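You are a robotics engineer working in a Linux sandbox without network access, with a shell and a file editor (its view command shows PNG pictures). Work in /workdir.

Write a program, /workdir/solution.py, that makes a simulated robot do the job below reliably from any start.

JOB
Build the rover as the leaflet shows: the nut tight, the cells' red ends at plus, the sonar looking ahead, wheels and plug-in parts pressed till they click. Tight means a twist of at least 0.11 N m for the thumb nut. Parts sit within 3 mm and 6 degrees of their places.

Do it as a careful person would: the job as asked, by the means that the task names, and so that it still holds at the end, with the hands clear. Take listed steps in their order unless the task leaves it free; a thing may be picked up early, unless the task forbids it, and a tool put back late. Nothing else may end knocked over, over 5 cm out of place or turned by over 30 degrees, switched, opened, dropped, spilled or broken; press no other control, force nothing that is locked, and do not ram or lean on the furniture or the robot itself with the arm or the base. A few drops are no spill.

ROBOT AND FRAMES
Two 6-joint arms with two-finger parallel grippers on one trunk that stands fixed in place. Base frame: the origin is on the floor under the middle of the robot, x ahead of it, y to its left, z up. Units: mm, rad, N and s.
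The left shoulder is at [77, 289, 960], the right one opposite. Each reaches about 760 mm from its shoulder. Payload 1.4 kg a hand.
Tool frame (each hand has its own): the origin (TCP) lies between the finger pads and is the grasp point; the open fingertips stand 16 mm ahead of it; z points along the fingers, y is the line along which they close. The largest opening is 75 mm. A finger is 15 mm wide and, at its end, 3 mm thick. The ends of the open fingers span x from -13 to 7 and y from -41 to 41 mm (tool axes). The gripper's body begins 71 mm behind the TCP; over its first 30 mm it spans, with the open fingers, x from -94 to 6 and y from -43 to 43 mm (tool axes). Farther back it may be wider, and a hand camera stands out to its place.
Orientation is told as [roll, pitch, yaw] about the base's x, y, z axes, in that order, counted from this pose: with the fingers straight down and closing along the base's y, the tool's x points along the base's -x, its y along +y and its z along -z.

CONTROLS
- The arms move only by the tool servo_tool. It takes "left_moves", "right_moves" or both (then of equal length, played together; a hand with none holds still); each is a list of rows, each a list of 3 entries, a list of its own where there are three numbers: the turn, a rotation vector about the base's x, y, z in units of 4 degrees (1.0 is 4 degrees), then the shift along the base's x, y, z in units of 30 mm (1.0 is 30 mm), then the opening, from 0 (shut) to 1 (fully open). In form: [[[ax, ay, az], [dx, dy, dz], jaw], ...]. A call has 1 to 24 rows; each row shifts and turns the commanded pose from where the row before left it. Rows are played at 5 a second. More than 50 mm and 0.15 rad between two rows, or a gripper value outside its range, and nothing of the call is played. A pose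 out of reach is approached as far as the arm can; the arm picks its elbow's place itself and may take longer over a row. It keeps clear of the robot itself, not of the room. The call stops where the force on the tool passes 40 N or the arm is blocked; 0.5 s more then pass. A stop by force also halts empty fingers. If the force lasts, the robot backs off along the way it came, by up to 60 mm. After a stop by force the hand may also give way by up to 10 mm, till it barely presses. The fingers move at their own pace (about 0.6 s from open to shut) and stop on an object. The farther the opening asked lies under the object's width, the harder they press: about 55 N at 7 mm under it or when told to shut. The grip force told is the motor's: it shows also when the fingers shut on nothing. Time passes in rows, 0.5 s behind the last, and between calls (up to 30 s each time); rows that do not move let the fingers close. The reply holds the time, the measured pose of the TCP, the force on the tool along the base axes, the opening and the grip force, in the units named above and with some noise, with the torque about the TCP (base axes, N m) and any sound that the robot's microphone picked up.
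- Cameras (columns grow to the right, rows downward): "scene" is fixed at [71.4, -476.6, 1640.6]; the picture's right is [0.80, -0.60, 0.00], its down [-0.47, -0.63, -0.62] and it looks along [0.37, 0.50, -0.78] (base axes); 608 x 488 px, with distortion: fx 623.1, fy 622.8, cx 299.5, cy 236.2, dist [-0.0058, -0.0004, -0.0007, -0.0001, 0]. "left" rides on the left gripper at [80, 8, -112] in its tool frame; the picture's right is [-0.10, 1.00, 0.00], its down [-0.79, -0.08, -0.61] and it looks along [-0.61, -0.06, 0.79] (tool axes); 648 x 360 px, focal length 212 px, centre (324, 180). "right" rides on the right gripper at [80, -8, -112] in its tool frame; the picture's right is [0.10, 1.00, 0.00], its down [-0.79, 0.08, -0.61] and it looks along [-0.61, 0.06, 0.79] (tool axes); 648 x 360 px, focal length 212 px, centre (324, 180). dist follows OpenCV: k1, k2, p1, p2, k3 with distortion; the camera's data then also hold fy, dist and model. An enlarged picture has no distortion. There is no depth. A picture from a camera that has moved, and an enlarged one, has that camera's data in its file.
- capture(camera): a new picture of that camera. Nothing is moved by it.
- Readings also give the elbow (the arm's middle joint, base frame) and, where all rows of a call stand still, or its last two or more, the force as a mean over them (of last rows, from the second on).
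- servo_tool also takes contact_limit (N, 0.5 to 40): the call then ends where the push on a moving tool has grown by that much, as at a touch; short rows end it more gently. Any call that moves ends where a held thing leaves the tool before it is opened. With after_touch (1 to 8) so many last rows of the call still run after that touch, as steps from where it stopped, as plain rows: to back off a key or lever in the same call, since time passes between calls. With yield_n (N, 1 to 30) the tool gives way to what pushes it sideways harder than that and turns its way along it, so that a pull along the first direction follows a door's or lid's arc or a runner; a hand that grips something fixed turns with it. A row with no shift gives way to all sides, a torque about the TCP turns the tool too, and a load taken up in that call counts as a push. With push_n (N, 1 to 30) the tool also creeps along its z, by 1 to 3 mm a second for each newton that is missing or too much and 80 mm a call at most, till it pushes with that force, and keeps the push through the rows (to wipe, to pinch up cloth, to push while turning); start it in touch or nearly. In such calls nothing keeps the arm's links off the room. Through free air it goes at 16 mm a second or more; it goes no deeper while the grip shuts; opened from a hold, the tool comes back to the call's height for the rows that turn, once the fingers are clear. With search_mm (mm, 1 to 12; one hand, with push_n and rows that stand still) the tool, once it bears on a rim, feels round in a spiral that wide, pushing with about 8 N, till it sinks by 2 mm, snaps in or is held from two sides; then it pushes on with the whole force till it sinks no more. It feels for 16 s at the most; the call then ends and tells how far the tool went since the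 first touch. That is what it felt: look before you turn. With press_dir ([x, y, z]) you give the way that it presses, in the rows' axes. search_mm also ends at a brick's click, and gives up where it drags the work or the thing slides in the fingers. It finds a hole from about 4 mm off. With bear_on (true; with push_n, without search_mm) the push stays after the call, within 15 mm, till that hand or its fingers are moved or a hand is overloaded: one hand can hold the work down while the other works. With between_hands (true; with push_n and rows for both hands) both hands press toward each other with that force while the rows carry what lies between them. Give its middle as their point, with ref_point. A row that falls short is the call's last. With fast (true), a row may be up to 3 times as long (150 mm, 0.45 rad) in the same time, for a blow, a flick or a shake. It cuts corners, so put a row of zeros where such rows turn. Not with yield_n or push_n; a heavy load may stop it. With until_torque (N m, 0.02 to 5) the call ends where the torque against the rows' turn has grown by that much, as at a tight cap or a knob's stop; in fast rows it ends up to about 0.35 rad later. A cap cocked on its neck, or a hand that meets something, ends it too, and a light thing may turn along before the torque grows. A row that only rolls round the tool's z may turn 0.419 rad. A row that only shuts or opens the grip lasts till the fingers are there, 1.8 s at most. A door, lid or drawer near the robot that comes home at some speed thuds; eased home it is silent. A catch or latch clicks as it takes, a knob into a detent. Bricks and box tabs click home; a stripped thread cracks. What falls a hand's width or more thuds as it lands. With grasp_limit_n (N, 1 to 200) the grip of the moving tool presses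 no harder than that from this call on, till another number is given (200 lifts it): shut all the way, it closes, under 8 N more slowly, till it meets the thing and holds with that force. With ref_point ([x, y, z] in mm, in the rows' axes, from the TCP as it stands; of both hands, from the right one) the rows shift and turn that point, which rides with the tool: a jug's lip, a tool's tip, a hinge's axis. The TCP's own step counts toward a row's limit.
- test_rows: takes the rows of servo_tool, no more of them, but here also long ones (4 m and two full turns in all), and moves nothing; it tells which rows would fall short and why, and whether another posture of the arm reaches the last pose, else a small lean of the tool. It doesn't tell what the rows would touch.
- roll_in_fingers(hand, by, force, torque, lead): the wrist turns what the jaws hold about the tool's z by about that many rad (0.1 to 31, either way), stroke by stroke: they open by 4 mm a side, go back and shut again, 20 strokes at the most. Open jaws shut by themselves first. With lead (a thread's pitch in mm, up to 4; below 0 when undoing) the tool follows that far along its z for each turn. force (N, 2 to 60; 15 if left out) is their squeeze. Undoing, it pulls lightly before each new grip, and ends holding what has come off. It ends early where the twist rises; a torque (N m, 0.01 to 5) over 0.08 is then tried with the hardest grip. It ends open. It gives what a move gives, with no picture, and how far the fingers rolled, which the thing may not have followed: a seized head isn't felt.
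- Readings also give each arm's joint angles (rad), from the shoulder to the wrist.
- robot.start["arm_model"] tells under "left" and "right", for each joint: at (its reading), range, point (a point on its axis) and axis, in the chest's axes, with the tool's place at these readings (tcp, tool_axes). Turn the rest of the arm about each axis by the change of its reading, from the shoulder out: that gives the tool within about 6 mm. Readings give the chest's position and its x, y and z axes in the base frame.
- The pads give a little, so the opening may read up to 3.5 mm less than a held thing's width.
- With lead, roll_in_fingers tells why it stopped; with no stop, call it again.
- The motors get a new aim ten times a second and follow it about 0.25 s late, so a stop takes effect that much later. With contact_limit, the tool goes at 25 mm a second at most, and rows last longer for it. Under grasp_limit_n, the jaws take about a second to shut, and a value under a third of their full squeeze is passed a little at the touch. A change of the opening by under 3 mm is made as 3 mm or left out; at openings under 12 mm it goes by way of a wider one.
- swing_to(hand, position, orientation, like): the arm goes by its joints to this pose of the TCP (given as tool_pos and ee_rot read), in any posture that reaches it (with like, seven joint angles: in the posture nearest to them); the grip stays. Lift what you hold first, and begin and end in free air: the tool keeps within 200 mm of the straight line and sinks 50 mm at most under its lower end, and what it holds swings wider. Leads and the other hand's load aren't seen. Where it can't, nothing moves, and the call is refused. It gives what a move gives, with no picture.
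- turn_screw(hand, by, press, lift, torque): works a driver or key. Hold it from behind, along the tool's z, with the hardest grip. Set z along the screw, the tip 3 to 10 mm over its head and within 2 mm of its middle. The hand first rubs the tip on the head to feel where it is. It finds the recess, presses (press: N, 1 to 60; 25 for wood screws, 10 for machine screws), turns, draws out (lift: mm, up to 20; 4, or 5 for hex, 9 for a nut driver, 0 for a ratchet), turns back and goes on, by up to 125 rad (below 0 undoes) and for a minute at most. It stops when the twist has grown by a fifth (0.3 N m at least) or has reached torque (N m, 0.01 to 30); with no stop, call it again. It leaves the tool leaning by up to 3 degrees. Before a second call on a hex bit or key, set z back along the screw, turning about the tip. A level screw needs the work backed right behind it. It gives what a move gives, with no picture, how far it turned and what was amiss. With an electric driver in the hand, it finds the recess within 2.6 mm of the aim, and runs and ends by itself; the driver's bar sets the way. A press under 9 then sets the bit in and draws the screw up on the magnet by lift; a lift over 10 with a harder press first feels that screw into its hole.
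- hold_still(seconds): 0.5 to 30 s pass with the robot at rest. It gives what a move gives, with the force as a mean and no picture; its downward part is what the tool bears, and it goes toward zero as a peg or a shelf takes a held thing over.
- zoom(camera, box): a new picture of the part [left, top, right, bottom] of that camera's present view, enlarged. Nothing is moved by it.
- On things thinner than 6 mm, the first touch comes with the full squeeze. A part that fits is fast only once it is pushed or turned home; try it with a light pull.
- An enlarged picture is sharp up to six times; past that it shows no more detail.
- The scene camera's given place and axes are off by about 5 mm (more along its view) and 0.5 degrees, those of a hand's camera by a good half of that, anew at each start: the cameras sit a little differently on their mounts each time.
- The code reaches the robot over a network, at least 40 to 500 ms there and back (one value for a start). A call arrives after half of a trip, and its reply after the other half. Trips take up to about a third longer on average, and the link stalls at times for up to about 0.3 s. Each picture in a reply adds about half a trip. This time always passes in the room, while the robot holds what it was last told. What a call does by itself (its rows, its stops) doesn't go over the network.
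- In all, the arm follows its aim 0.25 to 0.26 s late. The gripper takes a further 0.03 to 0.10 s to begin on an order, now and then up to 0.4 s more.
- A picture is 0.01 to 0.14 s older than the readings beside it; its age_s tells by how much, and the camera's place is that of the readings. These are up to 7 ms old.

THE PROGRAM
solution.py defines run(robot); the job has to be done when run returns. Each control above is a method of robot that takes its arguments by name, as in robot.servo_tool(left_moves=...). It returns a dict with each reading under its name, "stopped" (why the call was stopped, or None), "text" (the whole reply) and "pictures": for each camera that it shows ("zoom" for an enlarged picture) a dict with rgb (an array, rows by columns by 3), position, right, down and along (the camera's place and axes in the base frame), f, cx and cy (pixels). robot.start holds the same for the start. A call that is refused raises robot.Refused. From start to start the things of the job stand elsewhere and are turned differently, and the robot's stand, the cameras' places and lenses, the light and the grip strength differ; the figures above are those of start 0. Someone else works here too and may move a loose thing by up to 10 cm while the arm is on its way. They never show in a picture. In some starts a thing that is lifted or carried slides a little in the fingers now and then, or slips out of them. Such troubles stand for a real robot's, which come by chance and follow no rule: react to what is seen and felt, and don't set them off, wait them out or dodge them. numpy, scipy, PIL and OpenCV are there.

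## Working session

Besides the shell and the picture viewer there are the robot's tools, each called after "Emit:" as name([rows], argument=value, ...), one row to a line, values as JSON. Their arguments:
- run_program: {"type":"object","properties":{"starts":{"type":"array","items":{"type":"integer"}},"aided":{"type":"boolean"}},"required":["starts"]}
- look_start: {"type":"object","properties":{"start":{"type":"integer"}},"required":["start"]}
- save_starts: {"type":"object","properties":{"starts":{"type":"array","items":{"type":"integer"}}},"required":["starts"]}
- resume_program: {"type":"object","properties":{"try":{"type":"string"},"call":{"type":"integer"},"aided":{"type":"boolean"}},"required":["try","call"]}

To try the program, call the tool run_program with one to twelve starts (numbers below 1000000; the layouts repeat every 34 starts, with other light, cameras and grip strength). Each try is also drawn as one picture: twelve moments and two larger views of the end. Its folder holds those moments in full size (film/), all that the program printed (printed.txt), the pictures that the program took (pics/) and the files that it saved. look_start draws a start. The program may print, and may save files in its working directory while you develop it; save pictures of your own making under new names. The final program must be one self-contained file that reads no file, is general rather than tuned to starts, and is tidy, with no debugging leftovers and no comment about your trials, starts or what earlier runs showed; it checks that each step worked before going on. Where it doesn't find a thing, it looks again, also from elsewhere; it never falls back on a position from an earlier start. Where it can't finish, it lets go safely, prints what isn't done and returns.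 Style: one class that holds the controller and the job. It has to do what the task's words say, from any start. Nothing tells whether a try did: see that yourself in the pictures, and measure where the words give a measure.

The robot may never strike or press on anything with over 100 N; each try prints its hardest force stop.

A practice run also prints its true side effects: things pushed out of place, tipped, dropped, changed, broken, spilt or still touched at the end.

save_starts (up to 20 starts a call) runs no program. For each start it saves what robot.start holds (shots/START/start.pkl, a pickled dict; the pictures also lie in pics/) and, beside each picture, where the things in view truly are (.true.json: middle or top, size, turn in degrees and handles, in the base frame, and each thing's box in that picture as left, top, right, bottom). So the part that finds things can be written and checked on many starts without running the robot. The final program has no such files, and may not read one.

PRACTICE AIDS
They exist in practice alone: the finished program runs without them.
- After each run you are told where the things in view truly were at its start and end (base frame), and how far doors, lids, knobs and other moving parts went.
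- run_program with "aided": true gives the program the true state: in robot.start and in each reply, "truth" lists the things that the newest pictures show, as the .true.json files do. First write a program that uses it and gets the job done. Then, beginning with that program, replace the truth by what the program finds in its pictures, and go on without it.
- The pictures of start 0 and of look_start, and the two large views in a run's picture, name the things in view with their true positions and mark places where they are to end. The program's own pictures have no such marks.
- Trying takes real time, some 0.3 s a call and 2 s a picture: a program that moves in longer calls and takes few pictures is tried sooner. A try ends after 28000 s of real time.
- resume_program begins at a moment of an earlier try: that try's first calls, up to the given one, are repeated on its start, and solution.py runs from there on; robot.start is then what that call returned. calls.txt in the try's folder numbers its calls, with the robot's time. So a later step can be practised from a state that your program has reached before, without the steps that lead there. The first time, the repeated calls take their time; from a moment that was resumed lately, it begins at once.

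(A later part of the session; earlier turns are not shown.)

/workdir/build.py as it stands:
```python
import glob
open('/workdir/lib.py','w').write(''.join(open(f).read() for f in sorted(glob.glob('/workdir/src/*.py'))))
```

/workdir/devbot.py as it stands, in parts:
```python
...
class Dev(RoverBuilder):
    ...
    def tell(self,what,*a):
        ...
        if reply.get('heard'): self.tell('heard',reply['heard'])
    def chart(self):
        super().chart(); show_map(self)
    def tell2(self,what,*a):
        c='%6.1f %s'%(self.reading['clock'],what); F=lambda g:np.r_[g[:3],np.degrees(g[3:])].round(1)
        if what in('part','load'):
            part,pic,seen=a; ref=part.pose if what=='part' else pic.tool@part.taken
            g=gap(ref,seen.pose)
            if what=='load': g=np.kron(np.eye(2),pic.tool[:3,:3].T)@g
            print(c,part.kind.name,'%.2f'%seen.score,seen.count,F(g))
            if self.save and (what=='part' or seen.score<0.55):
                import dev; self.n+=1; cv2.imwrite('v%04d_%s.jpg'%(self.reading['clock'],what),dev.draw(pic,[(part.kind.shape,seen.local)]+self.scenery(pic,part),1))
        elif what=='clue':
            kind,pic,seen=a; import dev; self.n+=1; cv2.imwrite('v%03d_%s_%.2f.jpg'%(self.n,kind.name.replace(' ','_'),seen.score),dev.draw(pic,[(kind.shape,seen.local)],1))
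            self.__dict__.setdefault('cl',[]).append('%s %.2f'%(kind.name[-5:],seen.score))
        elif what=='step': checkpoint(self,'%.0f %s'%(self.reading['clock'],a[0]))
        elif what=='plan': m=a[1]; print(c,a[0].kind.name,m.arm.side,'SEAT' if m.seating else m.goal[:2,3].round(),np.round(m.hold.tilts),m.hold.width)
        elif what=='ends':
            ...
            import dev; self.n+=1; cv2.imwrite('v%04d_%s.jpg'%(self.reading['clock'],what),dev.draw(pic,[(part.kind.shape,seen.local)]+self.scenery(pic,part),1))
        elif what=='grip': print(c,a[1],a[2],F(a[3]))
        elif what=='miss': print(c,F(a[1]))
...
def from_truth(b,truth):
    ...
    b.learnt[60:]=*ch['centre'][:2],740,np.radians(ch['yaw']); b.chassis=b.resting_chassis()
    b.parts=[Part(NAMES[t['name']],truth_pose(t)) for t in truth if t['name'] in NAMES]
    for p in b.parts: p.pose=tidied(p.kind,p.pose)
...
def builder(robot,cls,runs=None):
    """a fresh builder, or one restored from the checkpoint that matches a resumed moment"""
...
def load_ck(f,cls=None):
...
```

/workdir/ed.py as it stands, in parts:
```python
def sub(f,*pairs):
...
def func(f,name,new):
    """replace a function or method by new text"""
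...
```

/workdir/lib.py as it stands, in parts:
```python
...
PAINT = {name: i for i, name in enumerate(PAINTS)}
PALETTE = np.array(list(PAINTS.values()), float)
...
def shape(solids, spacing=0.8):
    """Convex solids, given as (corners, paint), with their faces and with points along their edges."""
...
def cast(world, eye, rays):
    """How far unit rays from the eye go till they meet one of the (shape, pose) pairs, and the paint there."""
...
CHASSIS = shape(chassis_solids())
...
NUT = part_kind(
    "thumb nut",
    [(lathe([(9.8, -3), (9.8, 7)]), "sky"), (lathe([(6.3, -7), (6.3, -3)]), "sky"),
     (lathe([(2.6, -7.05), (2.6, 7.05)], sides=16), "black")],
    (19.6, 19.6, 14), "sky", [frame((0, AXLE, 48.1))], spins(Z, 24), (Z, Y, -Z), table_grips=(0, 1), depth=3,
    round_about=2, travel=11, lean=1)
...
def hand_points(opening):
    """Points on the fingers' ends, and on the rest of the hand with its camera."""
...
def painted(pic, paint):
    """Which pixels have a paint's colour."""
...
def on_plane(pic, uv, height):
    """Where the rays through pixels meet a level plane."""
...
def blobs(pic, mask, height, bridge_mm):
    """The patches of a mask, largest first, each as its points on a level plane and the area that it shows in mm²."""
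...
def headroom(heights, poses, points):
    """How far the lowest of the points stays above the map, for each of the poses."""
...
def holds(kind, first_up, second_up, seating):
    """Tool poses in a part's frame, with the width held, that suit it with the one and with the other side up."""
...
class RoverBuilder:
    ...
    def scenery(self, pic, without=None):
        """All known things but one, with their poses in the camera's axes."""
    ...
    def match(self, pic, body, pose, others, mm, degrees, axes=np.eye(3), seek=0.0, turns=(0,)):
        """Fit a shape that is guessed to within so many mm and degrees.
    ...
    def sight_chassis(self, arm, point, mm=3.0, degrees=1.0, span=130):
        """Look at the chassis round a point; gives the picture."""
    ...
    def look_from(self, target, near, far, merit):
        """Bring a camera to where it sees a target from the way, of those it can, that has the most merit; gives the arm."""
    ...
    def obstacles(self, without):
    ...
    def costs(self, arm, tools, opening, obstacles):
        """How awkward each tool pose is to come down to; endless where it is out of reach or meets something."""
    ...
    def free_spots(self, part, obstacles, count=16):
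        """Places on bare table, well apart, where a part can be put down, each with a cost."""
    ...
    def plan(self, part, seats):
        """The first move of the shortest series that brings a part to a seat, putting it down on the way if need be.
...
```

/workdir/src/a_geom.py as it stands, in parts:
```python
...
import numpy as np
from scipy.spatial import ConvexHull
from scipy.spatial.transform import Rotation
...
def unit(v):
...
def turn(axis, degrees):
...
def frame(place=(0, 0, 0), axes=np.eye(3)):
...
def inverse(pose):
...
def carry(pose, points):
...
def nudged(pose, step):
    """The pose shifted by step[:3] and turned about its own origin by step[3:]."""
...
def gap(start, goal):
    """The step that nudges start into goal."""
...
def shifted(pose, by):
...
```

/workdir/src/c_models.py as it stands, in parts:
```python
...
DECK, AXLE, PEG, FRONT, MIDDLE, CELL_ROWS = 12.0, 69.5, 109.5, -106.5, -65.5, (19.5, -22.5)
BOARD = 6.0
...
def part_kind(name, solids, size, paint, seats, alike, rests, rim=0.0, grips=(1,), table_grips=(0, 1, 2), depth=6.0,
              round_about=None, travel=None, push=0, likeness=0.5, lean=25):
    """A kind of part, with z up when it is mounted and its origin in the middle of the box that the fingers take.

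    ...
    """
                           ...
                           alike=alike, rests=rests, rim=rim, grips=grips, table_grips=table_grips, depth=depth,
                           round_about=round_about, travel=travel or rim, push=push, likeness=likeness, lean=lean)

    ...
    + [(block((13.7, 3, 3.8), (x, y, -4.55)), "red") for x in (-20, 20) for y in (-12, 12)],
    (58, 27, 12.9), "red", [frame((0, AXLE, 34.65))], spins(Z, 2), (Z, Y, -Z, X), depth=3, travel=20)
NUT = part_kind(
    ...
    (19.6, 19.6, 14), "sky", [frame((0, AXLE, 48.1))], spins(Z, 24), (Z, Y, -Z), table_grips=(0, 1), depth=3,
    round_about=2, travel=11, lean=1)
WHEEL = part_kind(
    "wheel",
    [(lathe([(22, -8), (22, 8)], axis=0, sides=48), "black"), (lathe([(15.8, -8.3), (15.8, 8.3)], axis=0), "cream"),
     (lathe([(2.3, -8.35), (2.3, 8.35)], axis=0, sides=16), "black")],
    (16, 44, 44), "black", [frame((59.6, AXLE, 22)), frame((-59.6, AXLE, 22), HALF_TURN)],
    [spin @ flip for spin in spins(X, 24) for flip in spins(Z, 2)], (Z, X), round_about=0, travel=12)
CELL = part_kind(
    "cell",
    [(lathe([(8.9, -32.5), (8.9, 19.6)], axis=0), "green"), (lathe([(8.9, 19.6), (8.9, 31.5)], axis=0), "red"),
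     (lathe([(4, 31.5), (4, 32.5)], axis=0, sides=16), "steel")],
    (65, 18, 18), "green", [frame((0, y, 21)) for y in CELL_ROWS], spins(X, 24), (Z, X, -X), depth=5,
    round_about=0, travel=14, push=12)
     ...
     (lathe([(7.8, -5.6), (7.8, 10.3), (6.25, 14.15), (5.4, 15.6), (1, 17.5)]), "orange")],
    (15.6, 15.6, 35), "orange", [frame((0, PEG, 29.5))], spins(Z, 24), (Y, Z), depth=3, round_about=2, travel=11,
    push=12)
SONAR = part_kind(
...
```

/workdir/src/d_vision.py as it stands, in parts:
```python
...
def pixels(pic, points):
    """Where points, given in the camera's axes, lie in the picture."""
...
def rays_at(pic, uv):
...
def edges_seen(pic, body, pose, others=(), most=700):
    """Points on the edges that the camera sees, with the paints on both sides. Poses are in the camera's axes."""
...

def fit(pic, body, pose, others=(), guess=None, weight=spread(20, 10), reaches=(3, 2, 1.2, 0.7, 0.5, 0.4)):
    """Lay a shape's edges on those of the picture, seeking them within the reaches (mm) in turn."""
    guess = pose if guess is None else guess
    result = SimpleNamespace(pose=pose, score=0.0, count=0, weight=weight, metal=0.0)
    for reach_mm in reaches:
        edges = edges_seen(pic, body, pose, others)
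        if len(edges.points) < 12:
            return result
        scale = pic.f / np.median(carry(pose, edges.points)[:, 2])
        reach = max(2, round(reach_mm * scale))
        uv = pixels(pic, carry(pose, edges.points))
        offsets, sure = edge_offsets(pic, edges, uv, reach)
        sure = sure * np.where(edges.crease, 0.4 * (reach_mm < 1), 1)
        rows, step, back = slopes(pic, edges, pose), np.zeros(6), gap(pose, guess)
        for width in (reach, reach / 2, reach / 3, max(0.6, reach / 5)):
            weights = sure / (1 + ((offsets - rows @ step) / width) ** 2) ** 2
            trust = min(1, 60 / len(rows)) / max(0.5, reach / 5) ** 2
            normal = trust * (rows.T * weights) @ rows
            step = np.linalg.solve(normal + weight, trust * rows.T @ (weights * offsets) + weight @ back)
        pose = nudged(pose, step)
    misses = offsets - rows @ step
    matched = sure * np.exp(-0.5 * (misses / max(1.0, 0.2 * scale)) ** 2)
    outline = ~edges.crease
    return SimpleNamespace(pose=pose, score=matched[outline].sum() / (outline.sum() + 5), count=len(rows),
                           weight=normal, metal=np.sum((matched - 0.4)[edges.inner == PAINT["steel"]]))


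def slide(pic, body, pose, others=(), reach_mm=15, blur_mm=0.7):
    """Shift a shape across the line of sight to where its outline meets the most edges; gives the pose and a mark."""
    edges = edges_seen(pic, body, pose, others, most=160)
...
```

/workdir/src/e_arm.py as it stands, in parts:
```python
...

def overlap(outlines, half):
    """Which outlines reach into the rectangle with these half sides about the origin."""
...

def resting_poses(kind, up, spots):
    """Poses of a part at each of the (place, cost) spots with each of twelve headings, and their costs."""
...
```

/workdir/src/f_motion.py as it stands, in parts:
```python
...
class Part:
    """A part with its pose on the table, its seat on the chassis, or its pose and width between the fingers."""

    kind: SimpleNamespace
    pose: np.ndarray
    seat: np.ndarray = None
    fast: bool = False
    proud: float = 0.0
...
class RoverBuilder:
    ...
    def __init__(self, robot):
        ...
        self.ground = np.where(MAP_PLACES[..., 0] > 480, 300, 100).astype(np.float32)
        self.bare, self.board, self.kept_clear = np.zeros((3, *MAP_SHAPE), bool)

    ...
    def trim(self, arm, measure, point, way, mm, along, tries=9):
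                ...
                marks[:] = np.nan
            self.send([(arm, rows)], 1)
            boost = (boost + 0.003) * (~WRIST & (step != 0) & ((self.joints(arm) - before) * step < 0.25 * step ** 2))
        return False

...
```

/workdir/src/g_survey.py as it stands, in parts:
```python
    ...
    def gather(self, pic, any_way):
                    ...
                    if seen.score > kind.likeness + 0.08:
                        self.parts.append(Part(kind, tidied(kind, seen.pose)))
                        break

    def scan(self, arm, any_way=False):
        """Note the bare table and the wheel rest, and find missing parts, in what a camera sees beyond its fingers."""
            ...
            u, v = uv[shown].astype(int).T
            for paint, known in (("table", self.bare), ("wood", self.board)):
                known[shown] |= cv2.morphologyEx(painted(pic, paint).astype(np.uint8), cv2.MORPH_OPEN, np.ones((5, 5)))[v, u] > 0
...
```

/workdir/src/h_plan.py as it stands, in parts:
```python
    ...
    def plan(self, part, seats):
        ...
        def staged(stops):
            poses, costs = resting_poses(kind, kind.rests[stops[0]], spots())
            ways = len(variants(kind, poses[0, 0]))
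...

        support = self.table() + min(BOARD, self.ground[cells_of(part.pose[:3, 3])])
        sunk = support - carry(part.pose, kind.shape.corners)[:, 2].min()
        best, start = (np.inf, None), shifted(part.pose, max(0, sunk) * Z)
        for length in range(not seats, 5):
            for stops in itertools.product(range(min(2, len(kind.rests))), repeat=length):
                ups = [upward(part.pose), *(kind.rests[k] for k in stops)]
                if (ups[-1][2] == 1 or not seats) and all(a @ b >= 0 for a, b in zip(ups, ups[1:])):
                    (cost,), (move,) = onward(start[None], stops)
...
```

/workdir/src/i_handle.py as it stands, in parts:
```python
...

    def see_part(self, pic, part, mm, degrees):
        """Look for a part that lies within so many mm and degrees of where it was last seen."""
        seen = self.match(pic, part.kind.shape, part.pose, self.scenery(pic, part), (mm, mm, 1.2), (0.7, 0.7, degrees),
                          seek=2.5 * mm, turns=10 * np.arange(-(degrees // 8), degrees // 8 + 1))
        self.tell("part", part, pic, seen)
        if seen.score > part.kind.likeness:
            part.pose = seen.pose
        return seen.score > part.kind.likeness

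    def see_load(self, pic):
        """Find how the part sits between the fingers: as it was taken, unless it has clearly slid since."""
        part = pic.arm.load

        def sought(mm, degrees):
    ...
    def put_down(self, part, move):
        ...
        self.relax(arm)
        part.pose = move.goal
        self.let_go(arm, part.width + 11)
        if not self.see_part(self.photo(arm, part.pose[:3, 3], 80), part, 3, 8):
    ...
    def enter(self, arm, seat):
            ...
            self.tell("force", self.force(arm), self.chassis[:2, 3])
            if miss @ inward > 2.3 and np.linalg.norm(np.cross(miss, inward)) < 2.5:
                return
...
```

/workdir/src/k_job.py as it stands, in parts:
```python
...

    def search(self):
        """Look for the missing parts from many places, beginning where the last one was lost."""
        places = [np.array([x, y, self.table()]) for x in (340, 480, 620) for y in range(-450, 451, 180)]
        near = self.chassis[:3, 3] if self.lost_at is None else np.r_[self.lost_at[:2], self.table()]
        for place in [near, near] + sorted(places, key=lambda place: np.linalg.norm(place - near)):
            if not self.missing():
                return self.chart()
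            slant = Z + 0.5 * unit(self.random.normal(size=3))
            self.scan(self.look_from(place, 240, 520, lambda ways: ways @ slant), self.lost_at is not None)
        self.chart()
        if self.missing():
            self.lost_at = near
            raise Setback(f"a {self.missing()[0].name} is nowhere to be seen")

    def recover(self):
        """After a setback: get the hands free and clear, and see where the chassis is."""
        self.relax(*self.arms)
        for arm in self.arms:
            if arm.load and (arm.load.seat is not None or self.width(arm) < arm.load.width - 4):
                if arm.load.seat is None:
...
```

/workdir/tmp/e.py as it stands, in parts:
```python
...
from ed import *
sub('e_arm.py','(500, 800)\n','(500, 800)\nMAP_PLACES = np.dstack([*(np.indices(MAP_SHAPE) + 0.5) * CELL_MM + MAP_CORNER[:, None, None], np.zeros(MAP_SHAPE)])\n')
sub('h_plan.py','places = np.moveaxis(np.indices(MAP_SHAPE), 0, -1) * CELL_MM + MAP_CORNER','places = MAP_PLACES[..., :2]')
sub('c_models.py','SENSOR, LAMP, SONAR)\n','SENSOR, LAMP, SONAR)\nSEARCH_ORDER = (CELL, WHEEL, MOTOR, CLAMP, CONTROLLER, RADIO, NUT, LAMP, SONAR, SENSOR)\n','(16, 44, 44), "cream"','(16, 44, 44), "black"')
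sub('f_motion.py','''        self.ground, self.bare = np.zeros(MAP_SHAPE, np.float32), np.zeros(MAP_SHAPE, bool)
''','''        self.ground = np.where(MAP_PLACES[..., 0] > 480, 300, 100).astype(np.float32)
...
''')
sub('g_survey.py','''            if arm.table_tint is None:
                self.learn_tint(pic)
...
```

View /workdir/tmp/m.png

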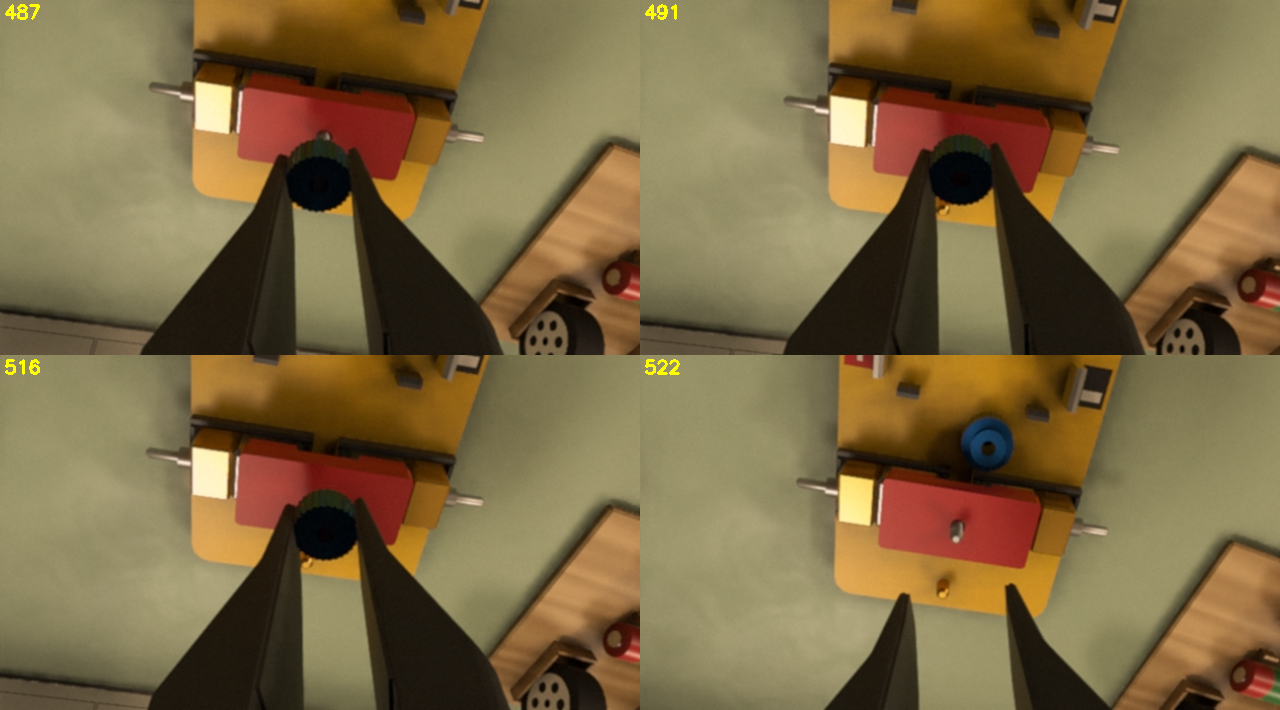

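```bash
cd /workdir && cat > /tmp/e2.py <<'EOF'
import sys; sys.path.insert(0,'/workdir')
from ed import *
func('d_vision.py','fit','''
def fit(pic, body, pose, others=(), guess=None, weight=spread(20, 10), reaches=(3, 2, 1.2, 0.7, 0.5, 0.4)):
    """Lay a shape's edges on those of the picture, seeking them within the reaches (mm) in turn.

    The outline may show a little swollen or shrunk, so a small thing's size tells little of how far away it is.
    """
    guess, prior = pose if guess is None else guess, block_diag(weight, 0.15 ** -2)
    result = SimpleNamespace(pose=pose, score=0.0, count=0, weight=weight, metal=0.0, swell=0.0)
    for reach_mm in reaches:
        edges = edges_seen(pic, body, pose, others)
        if len(edges.points) < 12:
            return result
        scale = pic.f / np.median(carry(pose, edges.points)[:, 2])
        reach, outline = max(2, round(reach_mm * scale)), ~edges.crease
        uv = pixels(pic, carry(pose, edges.points))
        offsets, sure = edge_offsets(pic, edges, uv, reach)
        sure = sure * np.where(outline, 1, 0.4 * (reach_mm < 1))
        rows, step, back = np.c_[slopes(pic, edges, pose), scale * outline], np.zeros(7), np.r_[gap(pose, guess), 0]
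        for width in (reach, reach / 2, reach / 3, max(0.6, reach / 5)):
            weights = sure / (1 + ((offsets - rows @ step) / width) ** 2) ** 2
            trust = min(1, 60 / len(rows)) / max(0.5, reach / 5) ** 2
            normal = trust * (rows.T * weights) @ rows
            step = np.linalg.solve(normal + prior, trust * rows.T @ (weights * offsets) + prior @ back)
        pose = nudged(pose, step[:6])
    matched = sure * np.exp(-0.5 * ((offsets - rows @ step) / max(1.0, 0.2 * scale)) ** 2)
    weight = normal[:6, :6] - np.outer(normal[6, :6], normal[6, :6]) / (normal + prior)[6, 6]
    return SimpleNamespace(pose=pose, score=matched[outline].sum() / (outline.sum() + 5), count=len(rows), weight=weight,
                           metal=np.sum((matched - 0.4)[edges.inner == PAINT["steel"]]), swell=step[6])
''')
sub('a_geom.py','from scipy.spatial import ConvexHull','from scipy.linalg import block_diag\nfrom scipy.spatial import ConvexHull')
sub('f_motion.py','''    pose: np.ndarray
    seat:''','''    pose: np.ndarray
    floor: float = None
    seat:''','''    """A part with its pose on the table, its seat on the chassis, or its pose and width between the fingers."""
''','''    """A part with its pose on the table, its seat on the chassis, or its pose and width between the fingers.

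    floor is how high over the table it rests, or None if it does not lie flat on a known level.
    """
''','''            self.send([(arm, rows)], 1)
''','''            self.send([(arm, rows)], 1)
            self.tell("trim", fine, step, self.joints(arm) - before)
''')
sub('e_arm.py','''def resting_poses(''','''def laid_flat(kind, pose, height):
    """The pose nearest to the given one in which a part rests on a level at a height."""
    up = upward(pose)
    axes = Rotation.from_rotvec(np.cross(pose[:3, :3] @ up, Z)).as_matrix() @ pose[:3, :3]
    return frame((*pose[:2, 3], height - lowest(kind, up)), axes)


def resting_poses(''')
func('i_handle.py','see_part','''
    def see_part(self, pic, part, mm, degrees):
        """Look for a part that lies within so many mm and degrees of where it was last seen."""
        flat = part.floor is not None
        guess = laid_flat(part.kind, part.pose, self.table() + part.floor) if flat else part.pose
        seen = self.match(pic, part.kind.shape, guess, self.scenery(pic, part), (mm, mm, 0.8 if flat else 2),
                          (0.5, 0.5, degrees) if flat else degrees, seek=2.5 * mm,
                          turns=10 * np.arange(-(degrees // 8), degrees // 8 + 1))
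        self.tell("part", part, pic, seen, guess)
        if seen.score > part.kind.likeness:
            part.pose = seen.pose
        return seen.score > part.kind.likeness
''')
sub('i_handle.py','        part.pose = move.goal\n','        part.pose, part.floor = move.goal, 0.0\n',
 'if miss @ inward > 2.3 and','if miss @ inward > part.kind.bite and')
sub('h_plan.py','''        support = self.table() + min(BOARD, self.ground[cells_of(part.pose[:3, 3])])
        sunk = support - carry(part.pose, kind.shape.corners)[:, 2].min()
        best, start = (np.inf, None), shifted(part.pose, max(0, sunk) * Z)
        for length in range(not seats, 5):
''','''        flat = part.floor is not None
        best, start = (np.inf, None), laid_flat(kind, part.pose, self.table() + part.floor) if flat else part.pose
        for length in range(0 if seats and flat else 1, 5):
''')
sub('c_models.py','round_about=None, travel=None, push=0,','round_about=None, travel=None, bite=2.3, push=0,','travel=travel or rim, push=push,','travel=travel or rim, bite=bite, push=push,',
 'depth=3, travel=20)','depth=3, travel=20, bite=5)','travel=11, lean=1)','travel=11, bite=4.2, lean=1)','depth=3, round_about=2, travel=11,\n    push=12)','depth=3, round_about=2, travel=11,\n    bite=4.2, push=12)')
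func('g_survey.py','size_up','''
    def size_up(self, pic, kind, place, ups, leaning=False):
        """The best fit of a kind of part that rests near a place with one of the axes up."""
        others, tries = self.scenery(pic), []
        leans = [np.zeros(3), X, Y, -X, -Y][:5 if leaning else 1]
        for up, lean in itertools.product(ups, leans):
            ways = len(variants(kind, lying(kind, up, place, 0)))
            for heading in np.arange(0, 360 / ways, 15):
                pose = nudged(lying(kind, up, place, heading), np.r_[4 * Z * lean.any(), 0.35 * lean])
                tries.append((*slide(pic, kind.shape, inverse(pic.pose) @ pose, others, 0.4 * kind.size.max() + 6, 1.0), pose))
        fits = []
        for local, _, pose in sorted(tries, key=lambda tried: -tried[1])[:10 if leaning else 4]:
            pose[:3, 3] = on_plane(pic, pixels(pic, local[:3, 3]), pose[2, 3])
            fits.append(self.match(pic, kind.shape, pose, others, *((5, 12) if leaning else ((10, 10, 2.5), (0.7, 0.7, 12)))))
        return max(fits, key=lambda seen: seen.score)
''')
sub('g_survey.py','Part(kind, tidied(kind, seen.pose))','Part(kind, tidied(kind, seen.pose), place[2] - self.table())','''    def scan(self''','''    def oddities(self, pic, kind):
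        """The pixels of the chassis that show no deck where it should be bare, or a kind's colour where nothing has it."""
        uv = 3 * np.indices(pic.size // 3).T + 1.5
        depth, paints = cast(self.scenery(pic)[1:], np.zeros(3), rays_at(pic, uv).reshape(-1, 3))
        alike = np.abs(PALETTE - PALETTE[PAINT[kind.paint]]).max(axis=1) < 50

        def inside(mask):
            mask = cv2.erode((mask & np.isfinite(depth)).reshape(uv.shape[:2]).astype(np.uint8), np.ones((3, 3)))
            return cv2.resize(mask, pic.size, interpolation=cv2.INTER_NEAREST) > 0

        fingers = cast(self.scenery(pic)[:1], np.zeros(3), rays_at(pic, uv).reshape(-1, 3))[0]
        depth[np.isfinite(fingers)] = np.inf
        return (inside(paints == PAINT["deck"]) & ~painted(pic, "gold")) | (inside(~alike[paints]) & painted(pic, kind.paint))

    def gather_strays(self, arm):
        """Find the missing parts that have come to lie on the chassis."""
        pic = self.sight_chassis(arm, self.chassis[:3, 3], 4, 2, 220)
        for kind in self.missing():
            height = self.table() + DECK + 3
            for points, area in blobs(pic, self.oddities(pic, kind), height + np.median(kind.size) / 2, 4)[:2]:
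                if kind in self.missing() and area > 0.2 * np.prod(kind.size) / kind.size.max():
                    place = np.r_[points.mean(axis=0)[:2], height]
                    close = self.sight_chassis(arm, place, span=80 + kind.size.max())
                    seen = self.size_up(close, kind, place, kind.rests, leaning=True)
                    self.tell("clue", kind, close, seen)
                    if seen.score > kind.likeness + 0.08:
                        self.parts.append(Part(kind, tidied(kind, seen.pose)))

    def scan(self''')
func('k_job.py','search','''
    def search(self):
        """Look for the missing parts from many places, beginning where the last one was lost."""
        middle = self.chassis[:3, 3]
        near = middle if self.lost_at is None else np.r_[self.lost_at[:2], self.table()]
        places = [np.array([x, y, self.table()]) for x in (340, 480, 620) for y in range(-450, 451, 180)]
        for place in [near, middle] * 2 + sorted(places, key=lambda place: np.linalg.norm(place - near)):
            slant = Z + 0.5 * unit(self.random.normal(size=3))
            arm = self.look_from(place, 240, 520, lambda ways: ways @ slant)
            self.scan(arm, self.lost_at is not None)
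            if self.missing() and self.lost_at is not None and np.linalg.norm(place - middle) < 130:
                self.gather_strays(arm)
            if not self.missing():
                break
        self.chart()
        if self.missing():
            self.lost_at = near
            raise Setback(f"a {self.missing()[0].name} is nowhere to be seen")
''')
s=open('/workdir/devbot.py').read()
s=s.replace("part,pic,seen=a; ref=part.pose if what=='part' else pic.tool@part.taken","part,pic,seen=a[:3]; ref=a[3] if what=='part' else pic.tool@part.taken")
s=s.replace("print(c,part.kind.name,'%.2f'%seen.score,seen.count,F(g))","print(c,part.kind.name,'%.2f'%seen.score,seen.count,F(g),'sw %.2f'%seen.swell)")
s=s.replace("        elif what=='grip':","        elif what=='trim': print(c,int(a[0]),(1e3*a[1]).round().astype(int),(1e3*a[2]).round().astype(int))\n        elif what=='grip':")
s=s.replace("self.__dict__.setdefault('cl',[]).append('%s %.2f'%(kind.name[-5:],seen.score))","print(c,kind.name,'%.2f'%seen.score,seen.pose[:3,3].round(),seen.pose[2,:3])")
s=s.replace("cv2.imwrite('v%03d_%s_%.2f.jpg'%(self.n,","cv2.imwrite('v%04d_%s_%.2f.jpg'%(self.reading['clock'],")
s=s.replace("Part(NAMES[t['name']],truth_pose(t))","Part(NAMES[t['name']],truth_pose(t),6.*(NAMES[t['name']] in (WHEEL,CELL)))")
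open('/workdir/devbot.py','w').write(s)
EOF
python3 /tmp/e2.py && python3 build.py && python3 -c "import devbot" && grep -n "^31[6-9]\|^32[01]" runs/044_start0/calls.txt | cut -c1-80; ls runs/044_start0/ck*; cat > solution.py <<'EOF'
import sys; sys.path.insert(0,'/workdir')
from devbot import *
@guarded
def run(robot):
    b,fresh=builder(robot,Dev); b.heard=''
    for p in b.parts: p.floor=6.*(p.kind in (WHEEL,CELL))
    b.build()
EOF
```

```text
316:316 522.3 s zoom
317:317 524.9 s servo_tool
318:318 526.0 s swing_to
319:319 528.4 s servo_tool
320:320 528.7 s zoom
321:321 530.2 s swing_to
runs/044_start0/ck_0_0.0.pkl
runs/044_start0/ck_157_263.2.pkl
runs/044_start0/ck_190_320.4.pkl
runs/044_start0/ck_222_373.1.pkl
runs/044_start0/ck_262_437.4.pkl
runs/044_start0/ck_320_528.4.pkl
runs/044_start0/ck_428_716.2.pkl
runs/044_start0/ck_533_891.7.pkl
runs/044_start0/ck_642_1084.2.pkl
runs/044_start0/ck_750_1267.3.pkl
runs/044_start0/ck_852_1433.4.pkl
runs/044_start0/ck_94_141.4.pkl
```

Emit:
resume_program(try="044_start0", call=320)

```text
start 0: the program ran to its end; ended at 594 s after 30 calls; force stops 0; side effects: none; picture: runs/045_start0/film.png
truly, at the start (base frame, mm): rover chassis middle [507.0, 52.0, 766.0], turned -86.0 degrees; gear motor middle [324.0, 139.0, 750.0], turned -94.0 degrees; gear motor middle [442.0, -109.0, 750.0], turned -83.0 degrees; motor clamp middle [496.0, 405.0, 746.0], turned 164.0 degrees; rover wheel middle [604.0, 314.0, 768.0], turned 172.0 degrees; round cell middle [556.0, 280.0, 755.0], turned -98.0 degrees; line sensor middle [515.0, -271.0, 747.0], turned 39.0 degrees; rover wheel middle [592.0, 235.0, 768.0], turned 172.0 degrees; round cell middle [517.0, 286.0, 755.0], turned -98.0 degrees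; line sensor middle [657.0, -219.0, 747.0], turned -36.0 degrees; thumb nut middle [552.0, 157.0, 747.0], turned 19.0 degrees; rover controller middle [457.0, -218.0, 748.0], turned -76.0 degrees; radio module middle [442.0, -38.0, 748.0], turned 40.0 degrees; sonar module middle [510.0, -75.0, 750.0], turned 175.0 degrees; tail lamp middle [593.0, -98.0, 748.0], turned -86.0 degrees; wheel rest middle [563.0, 279.0, 747.0], turned -98.0 degrees
truly, at the end (base frame, mm): rover chassis middle [420.0, 86.0, 766.0], turned -88.0 degrees; gear motor middle [488.0, 124.0, 762.0], turned -87.0 degrees; gear motor middle [490.0, 53.0, 762.0], turned -90.0 degrees; motor clamp middle [489.0, 89.0, 774.0], turned 91.0 degrees; rover wheel middle [604.0, 314.0, 768.0], turned 172.0 degrees; round cell middle [556.0, 280.0, 755.0], turned -98.0 degrees; line sensor middle [515.0, -271.0, 747.0], turned 39.0 degrees; rover wheel middle [592.0, 235.0, 768.0], turned 172.0 degrees; round cell middle [517.0, 286.0, 755.0], turned -98.0 degrees; line sensor middle [657.0, -219.0, 747.0], turned -36.0 degrees; thumb nut middle [463.0, 95.0, 759.0], turned 39.0 degrees; rover controller middle [457.0, -218.0, 748.0], turned -76.0 degrees; radio module middle [360.0, -76.0, 748.0], turned 30.0 degrees; sonar module middle [510.0, -75.0, 750.0], turned 175.0 degrees; tail lamp middle [593.0, -98.0, 748.0], turned -86.0 degrees; small propeller middle [355.0, 645.0, 746.0], turned -86.0 degrees
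from /workdir/runs/044_start0/ck_320_528.4.pkl 528.7
Setback (mount the thumb nut): there is no way to take the thumb nut.
Setback (mount the thumb nut): there is no way to take the thumb nut.
Setback (mount the thumb nut): there is no way to take the thumb nut.
Setback (mount the thumb nut): there is no way to take the thumb nut.
Setback (mount the thumb nut): there is no way to take the thumb nut.
Setback (mount the thumb nut): there is no way to take the thumb nut.
Not done: mount the thumb nut, and what follows that in the leaflet.
```

```bash
cd /workdir && head -20 runs/045_start0/log.txt; ls runs/045_start0; cat > /tmp/d1.py <<'EOF'
import sys; sys.path.insert(0,'/workdir')
from devbot import *
b=load_ck(sorted(glob.glob('/workdir/runs/045_start0/ck_*'))[1])
p=[p for p in b.parts if p.kind is NUT][0]; print(p.pose, inverse(b.chassis)@p.pose)
ob=b.obstacles(p)
for h in holds(NUT,upward(p.pose),Y,False):
    tools=variants(NUT,p.pose)@h.pose
    ends,rest=hand_points(h.width+8)
    print(np.round(h.tilts),[np.isfinite(b.costs(a,tools,h.width+8,ob)).sum() for a in b.arms],headroom(ob.close,tools,ends).max().round(1),headroom(ob.near,tools,rest).max().round(1))
EOF
python3 /tmp/d1.py
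```

```text
CK 320 529 find the thumb nut
 532.5 clue thumb nut 0.84 [463.  93. 762.] [-0.01  0.01 -1.  ]
CK 326 532 mount the thumb nut
 532.5 recover
CK 330 546 mount the thumb nut
 545.8 recover
CK 334 555 mount the thumb nut
 555.2 recover
CK 338 564 mount the thumb nut
 564.5 recover
CK 342 573 mount the thumb nut
 573.4 recover
CK 346 582 mount the thumb nut
calls.txt
ck_320_528.7.pkl
ck_326_532.5.pkl
ck_330_545.8.pkl
ck_334_555.2.pkl
ck_338_564.5.pkl
ck_342_573.4.pkl
ck_346_582.5.pkl
film
film.png
log.txt
map.png
pics
printed.txt
solution.py
v0532_thumb_nut_0.84.jpg
[[  1.    -0.01  -0.01 463.4 ]
 [ -0.01  -1.    -0.01  92.74]
 [ -0.01   0.01  -1.   762.18]
 [  0.     0.     0.     1.  ]] [[ 0.04  1.    0.01 -7.59]
 [ 1.   -0.04 -0.01 43.2 ]
 [-0.01  0.01 -1.   19.75]
 [ 0.    0.    0.    1.  ]]
[36. 54.] [np.int64(0), np.int64(0)] -4.3 5.4
[36. 54.] [np.int64(1), np.int64(1)] 2.2 19.7
[39. 51.] [np.int64(0), np.int64(0)] -4.9 4.0
[39. 51.] [np.int64(1), np.int64(1)] 2.2 18.6
[42. 48.] [np.int64(0), np.int64(0)] -5.6 2.6
[42. 48.] [np.int64(1), np.int64(1)] 2.2 17.5
[45. 45.] [np.int64(0), np.int64(0)] -6.2 1.2
[45. 45.] [np.int64(1), np.int64(1)] 2.2 16.3
[48. 42.] [np.int64(0), np.int64(0)] -6.8 -1.9
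[48. 42.] [np.int64(1), np.int64(1)] 2.2 15.0
[51. 39.] [np.int64(0), np.int64(0)] -7.4 -8.0
[51. 39.] [np.int64(0), np.int64(0)] 2.0 14.0
[54. 36.] [np.int64(0), np.int64(0)] -8.0 -11.0
[54. 36.] [np.int64(0), np.int64(0)] 1.3 12.6
```

```bash
cd /workdir && cat > /tmp/d1.py <<'EOF'
import sys; sys.path.insert(0,'/workdir')
from devbot import *
b=load_ck(sorted(glob.glob('/workdir/runs/045_start0/ck_*'))[1])
p=[p for p in b.parts if p.kind is NUT][0]
f=b.best_moves
def bm(kind,starts,goals,gc,seating,ob):
    r=f(kind,starts,goals,gc,seating,ob); print(upward(starts[0]),upward(goals[0]),len(starts),len(goals),seating,np.isfinite(r[0]).sum(),r[0].min()); return r
b.best_moves=bm
print([(s[0][:2].round(),round(s[1],1)) for s in b.free_spots(p,b.obstacles(p))])
try: b.plan(p,NUT.seats)
except Setback as e: print(e)
EOF
python3 /tmp/d1.py
```

```text
[(array([381., 211.]), np.float64(0.2)), (array([385., 257.]), np.float64(0.3)), (array([405., 299.]), np.float64(0.4)), (array([359., 299.]), np.float64(0.4)), (array([ 379., -159.]), np.float64(0.4)), (array([ 419., -137.]), np.float64(0.4)), (array([431., 337.]), np.float64(0.4)), (array([383., 339.]), np.float64(0.4)), (array([ 361., -201.]), np.float64(0.5)), (array([409., 377.]), np.float64(0.5)), (array([361., 379.]), np.float64(0.5)), (array([451., 397.]), np.float64(0.5)), (array([339., 191.]), np.float64(0.5)), (array([ 373., -245.]), np.float64(0.6)), (array([387., 417.]), np.float64(0.6)), (array([343., 237.]), np.float64(0.6))]
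[0. 0. 1.] [0. 0. 1.] 16 1 True 12 0.26721183323690256
[0. 1. 0.] [0. 0. 1.] 192 144 False 122 3.9099100507515088
[-0. -0. -1.] [0. 1. 0.] 1 122 False 0 inf
[0. 0. 1.] [0. 0. 1.] 16 144 False 16 0.7080234798143457
[0. 1. 0.] [0. 0. 1.] 192 192 False 132 4.350721697328952
[-0. -0. -1.] [0. 1. 0.] 1 132 False 0 inf
[0. 1. 0.] [0. 1. 0.] 192 122 False 192 4.479856010665065
[-0. -0. -1.] [0. 1. 0.] 1 192 False 0 inf
[0. 0. 1.] [0. 0. 1.] 16 192 False 16 1.1488351263917889
[0. 1. 0.] [0. 0. 1.] 192 192 False 132 4.791533343906394
[-0. -0. -1.] [0. 1. 0.] 1 132 False 0 inf
[0. 0. 1.] [0. 1. 0.] 16 122 False 16 7.574199489479411
[0. 1. 0.] [0. 0. 1.] 192 192 False 132 11.299377796095547
[-0. -0. -1.] [0. 1. 0.] 1 132 False 0 inf
[0. 1. 0.] [0. 1. 0.] 192 132 False 192 4.920667657242508
[-0. -0. -1.] [0. 1. 0.] 1 192 False 0 inf
[0. 1. 0.] [0. 1. 0.] 192 192 False 192 4.9393118397996245
[-0. -0. -1.] [0. 1. 0.] 1 192 False 0 inf
there is no way to take the thumb nut
```

View /workdir/runs/045_start0/map.png

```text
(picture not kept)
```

```bash
cd /workdir && cat > /tmp/e3.py <<'EOF'
import sys; sys.path.insert(0,'/workdir')
from ed import *
sub('h_plan.py','resting_poses(kind, kind.rests[stops[0]], spots())','resting_poses(kind, np.array(stops[0]), spots())',
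'''            for stops in itertools.product(range(min(2, len(kind.rests))), repeat=length):
                ups = [upward(part.pose), *(kind.rests[k] for k in stops)]
''','''            for stops in itertools.product(*[dict.fromkeys(usual + [tuple(upward(start))]), usual, usual, usual][:length]):
                ups = np.array([upward(start), *stops])
''','''        flat = part.floor is not None
''','''        flat, usual = part.floor is not None, [tuple(rest) for rest in kind.rests[:2]]
''')
func('g_survey.py','chart','''
    def chart(self):
        """Guess how high all else stands: the wider a patch that is not seen to be flat, the higher."""
        known = np.zeros(MAP_SHAPE, np.float32)
        for body, pose in [(CHASSIS, self.chassis)] + [(part.kind.shape, self.pose_of(part)) for part in self.parts]:
            stamp(known, body, pose)
        self.bare = joined(self.bare | (grown(known, 16) > 0), [self.chassis[:3, 3]])
        board = cv2.morphologyEx(self.wood.astype(np.uint8), cv2.MORPH_OPEN, np.ones((4, 4)))
        board = cv2.morphologyEx(board, cv2.MORPH_CLOSE, np.ones((25, 25))) > 0
        self.board |= joined(board, [part.pose[:3, 3] for part in self.parts if part.floor == BOARD and part.seat is None])
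        behind = np.maximum.accumulate(self.bare, axis=0) | (MAP_PLACES[..., 0] > 500)
        width = cv2.distanceTransform((behind & ~self.bare & ~(self.board & self.wood)).astype(np.uint8), cv2.DIST_L2, 3) * CELL_MM
        cone = np.minimum(3.5 * np.maximum(width - 3, 0), np.where(MAP_PLACES[..., 0] > 480, 300, 100))
        self.ground = np.maximum(cone, BOARD * self.board).astype(np.float32)
        self.bare &= ~self.board
''')
sub('g_survey.py','("wood", self.board)','("wood", self.wood)')
sub('f_motion.py','self.bare, self.board, self.kept_clear = np.zeros((3,','self.bare, self.wood, self.board, self.kept_clear = np.zeros((4,')
sub('e_arm.py','''def overlap(''','''def joined(mask, places):
    """Those patches of the map that hold one of the places."""
    labels = cv2.connectedComponents(mask.astype(np.uint8))[1]
    return mask & np.isin(labels, [labels[cells_of(place)] for place in places])


def overlap(''')
func('g_survey.py','oddities','''
    def oddities(self, pic, kind):
        """The pixels of the chassis that show no deck where it should be bare, or a kind's colour where nothing has it."""
        uv = 3 * np.indices(pic.size // 3).T + 1.5
        paints = cast(self.scenery(pic), np.zeros(3), rays_at(pic, uv).reshape(-1, 3))[1].reshape(uv.shape[:2])
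        unlike = np.abs(PALETTE - PALETTE[PAINT[kind.paint]]).max(axis=1) > 50
        unlike[[PAINT["table"], PAINT["finger"], PAINT["unsure"]]] = False
        deck, other = (cv2.resize(cv2.erode(mask.astype(np.uint8), np.ones((3, 3))), pic.size, interpolation=cv2.INTER_NEAREST) > 0
                       for mask in (paints == PAINT["deck"], unlike[paints]))
        return (deck & ~painted(pic, "gold")) | (other & painted(pic, kind.paint))
''')
EOF
python3 /tmp/e3.py && python3 build.py && cat > solution.py <<'EOF'
import sys; sys.path.insert(0,'/workdir')
from devbot import *
@guarded
def run(robot):
    b,fresh=builder(robot,Dev,'044*'); b.heard=''
    for p in b.parts: p.floor=6.*(p.kind in (WHEEL,CELL))
    b.wood=b.board; b.board=b.board&False
    b.build()
EOF
```

```text
(no output)
```

Emit:
resume_program(try="044_start0", call=320)

```text
start 0: the program ran to its end; ended at 2593 s after 1167 calls; force stops 0; side effects: liner chassis on the floor; liner motor left on the floor; liner motor right on the floor; liner clamp on the floor; liner nut on the floor; picture: runs/046_start0/film.png
truly, at the start (base frame, mm): rover chassis middle [507.0, 52.0, 766.0], turned -86.0 degrees; gear motor middle [324.0, 139.0, 750.0], turned -94.0 degrees; gear motor middle [442.0, -109.0, 750.0], turned -83.0 degrees; motor clamp middle [496.0, 405.0, 746.0], turned 164.0 degrees; rover wheel middle [604.0, 314.0, 768.0], turned 172.0 degrees; round cell middle [556.0, 280.0, 755.0], turned -98.0 degrees; line sensor middle [515.0, -271.0, 747.0], turned 39.0 degrees; rover wheel middle [592.0, 235.0, 768.0], turned 172.0 degrees; round cell middle [517.0, 286.0, 755.0], turned -98.0 degrees; line sensor middle [657.0, -219.0, 747.0], turned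 -36.0 degrees; thumb nut middle [552.0, 157.0, 747.0], turned 19.0 degrees; rover controller middle [457.0, -218.0, 748.0], turned -76.0 degrees; radio module middle [442.0, -38.0, 748.0], turned 40.0 degrees; sonar module middle [510.0, -75.0, 750.0], turned 175.0 degrees; tail lamp middle [593.0, -98.0, 748.0], turned -86.0 degrees; wheel rest middle [563.0, 279.0, 747.0], turned -98.0 degrees
truly, at the end (base frame, mm): 
from /workdir/runs/044_start0/ck_320_528.4.pkl 528.7
Setback (mount the thumb nut): the thumb nut is not where it was.
Setback (mount the wheel): the chassis is not where it was.
Setback (mount the wheel): the wheel does not go in.
Setback (mount the wheel): the wheel does not go in.
Setback (press the wheels home): the chassis is not where it was.
Setback (press the wheels home): the chassis is nowhere to be seen.
Setback (press the wheels home): the chassis is nowhere to be seen.
Setback (press the wheels home): the chassis is nowhere to be seen.
Setback (press the wheels home): the chassis is nowhere to be seen.
Setback (press the wheels home): the chassis is nowhere to be seen.
Not done: press the wheels home, and what follows that in the leaflet.
```

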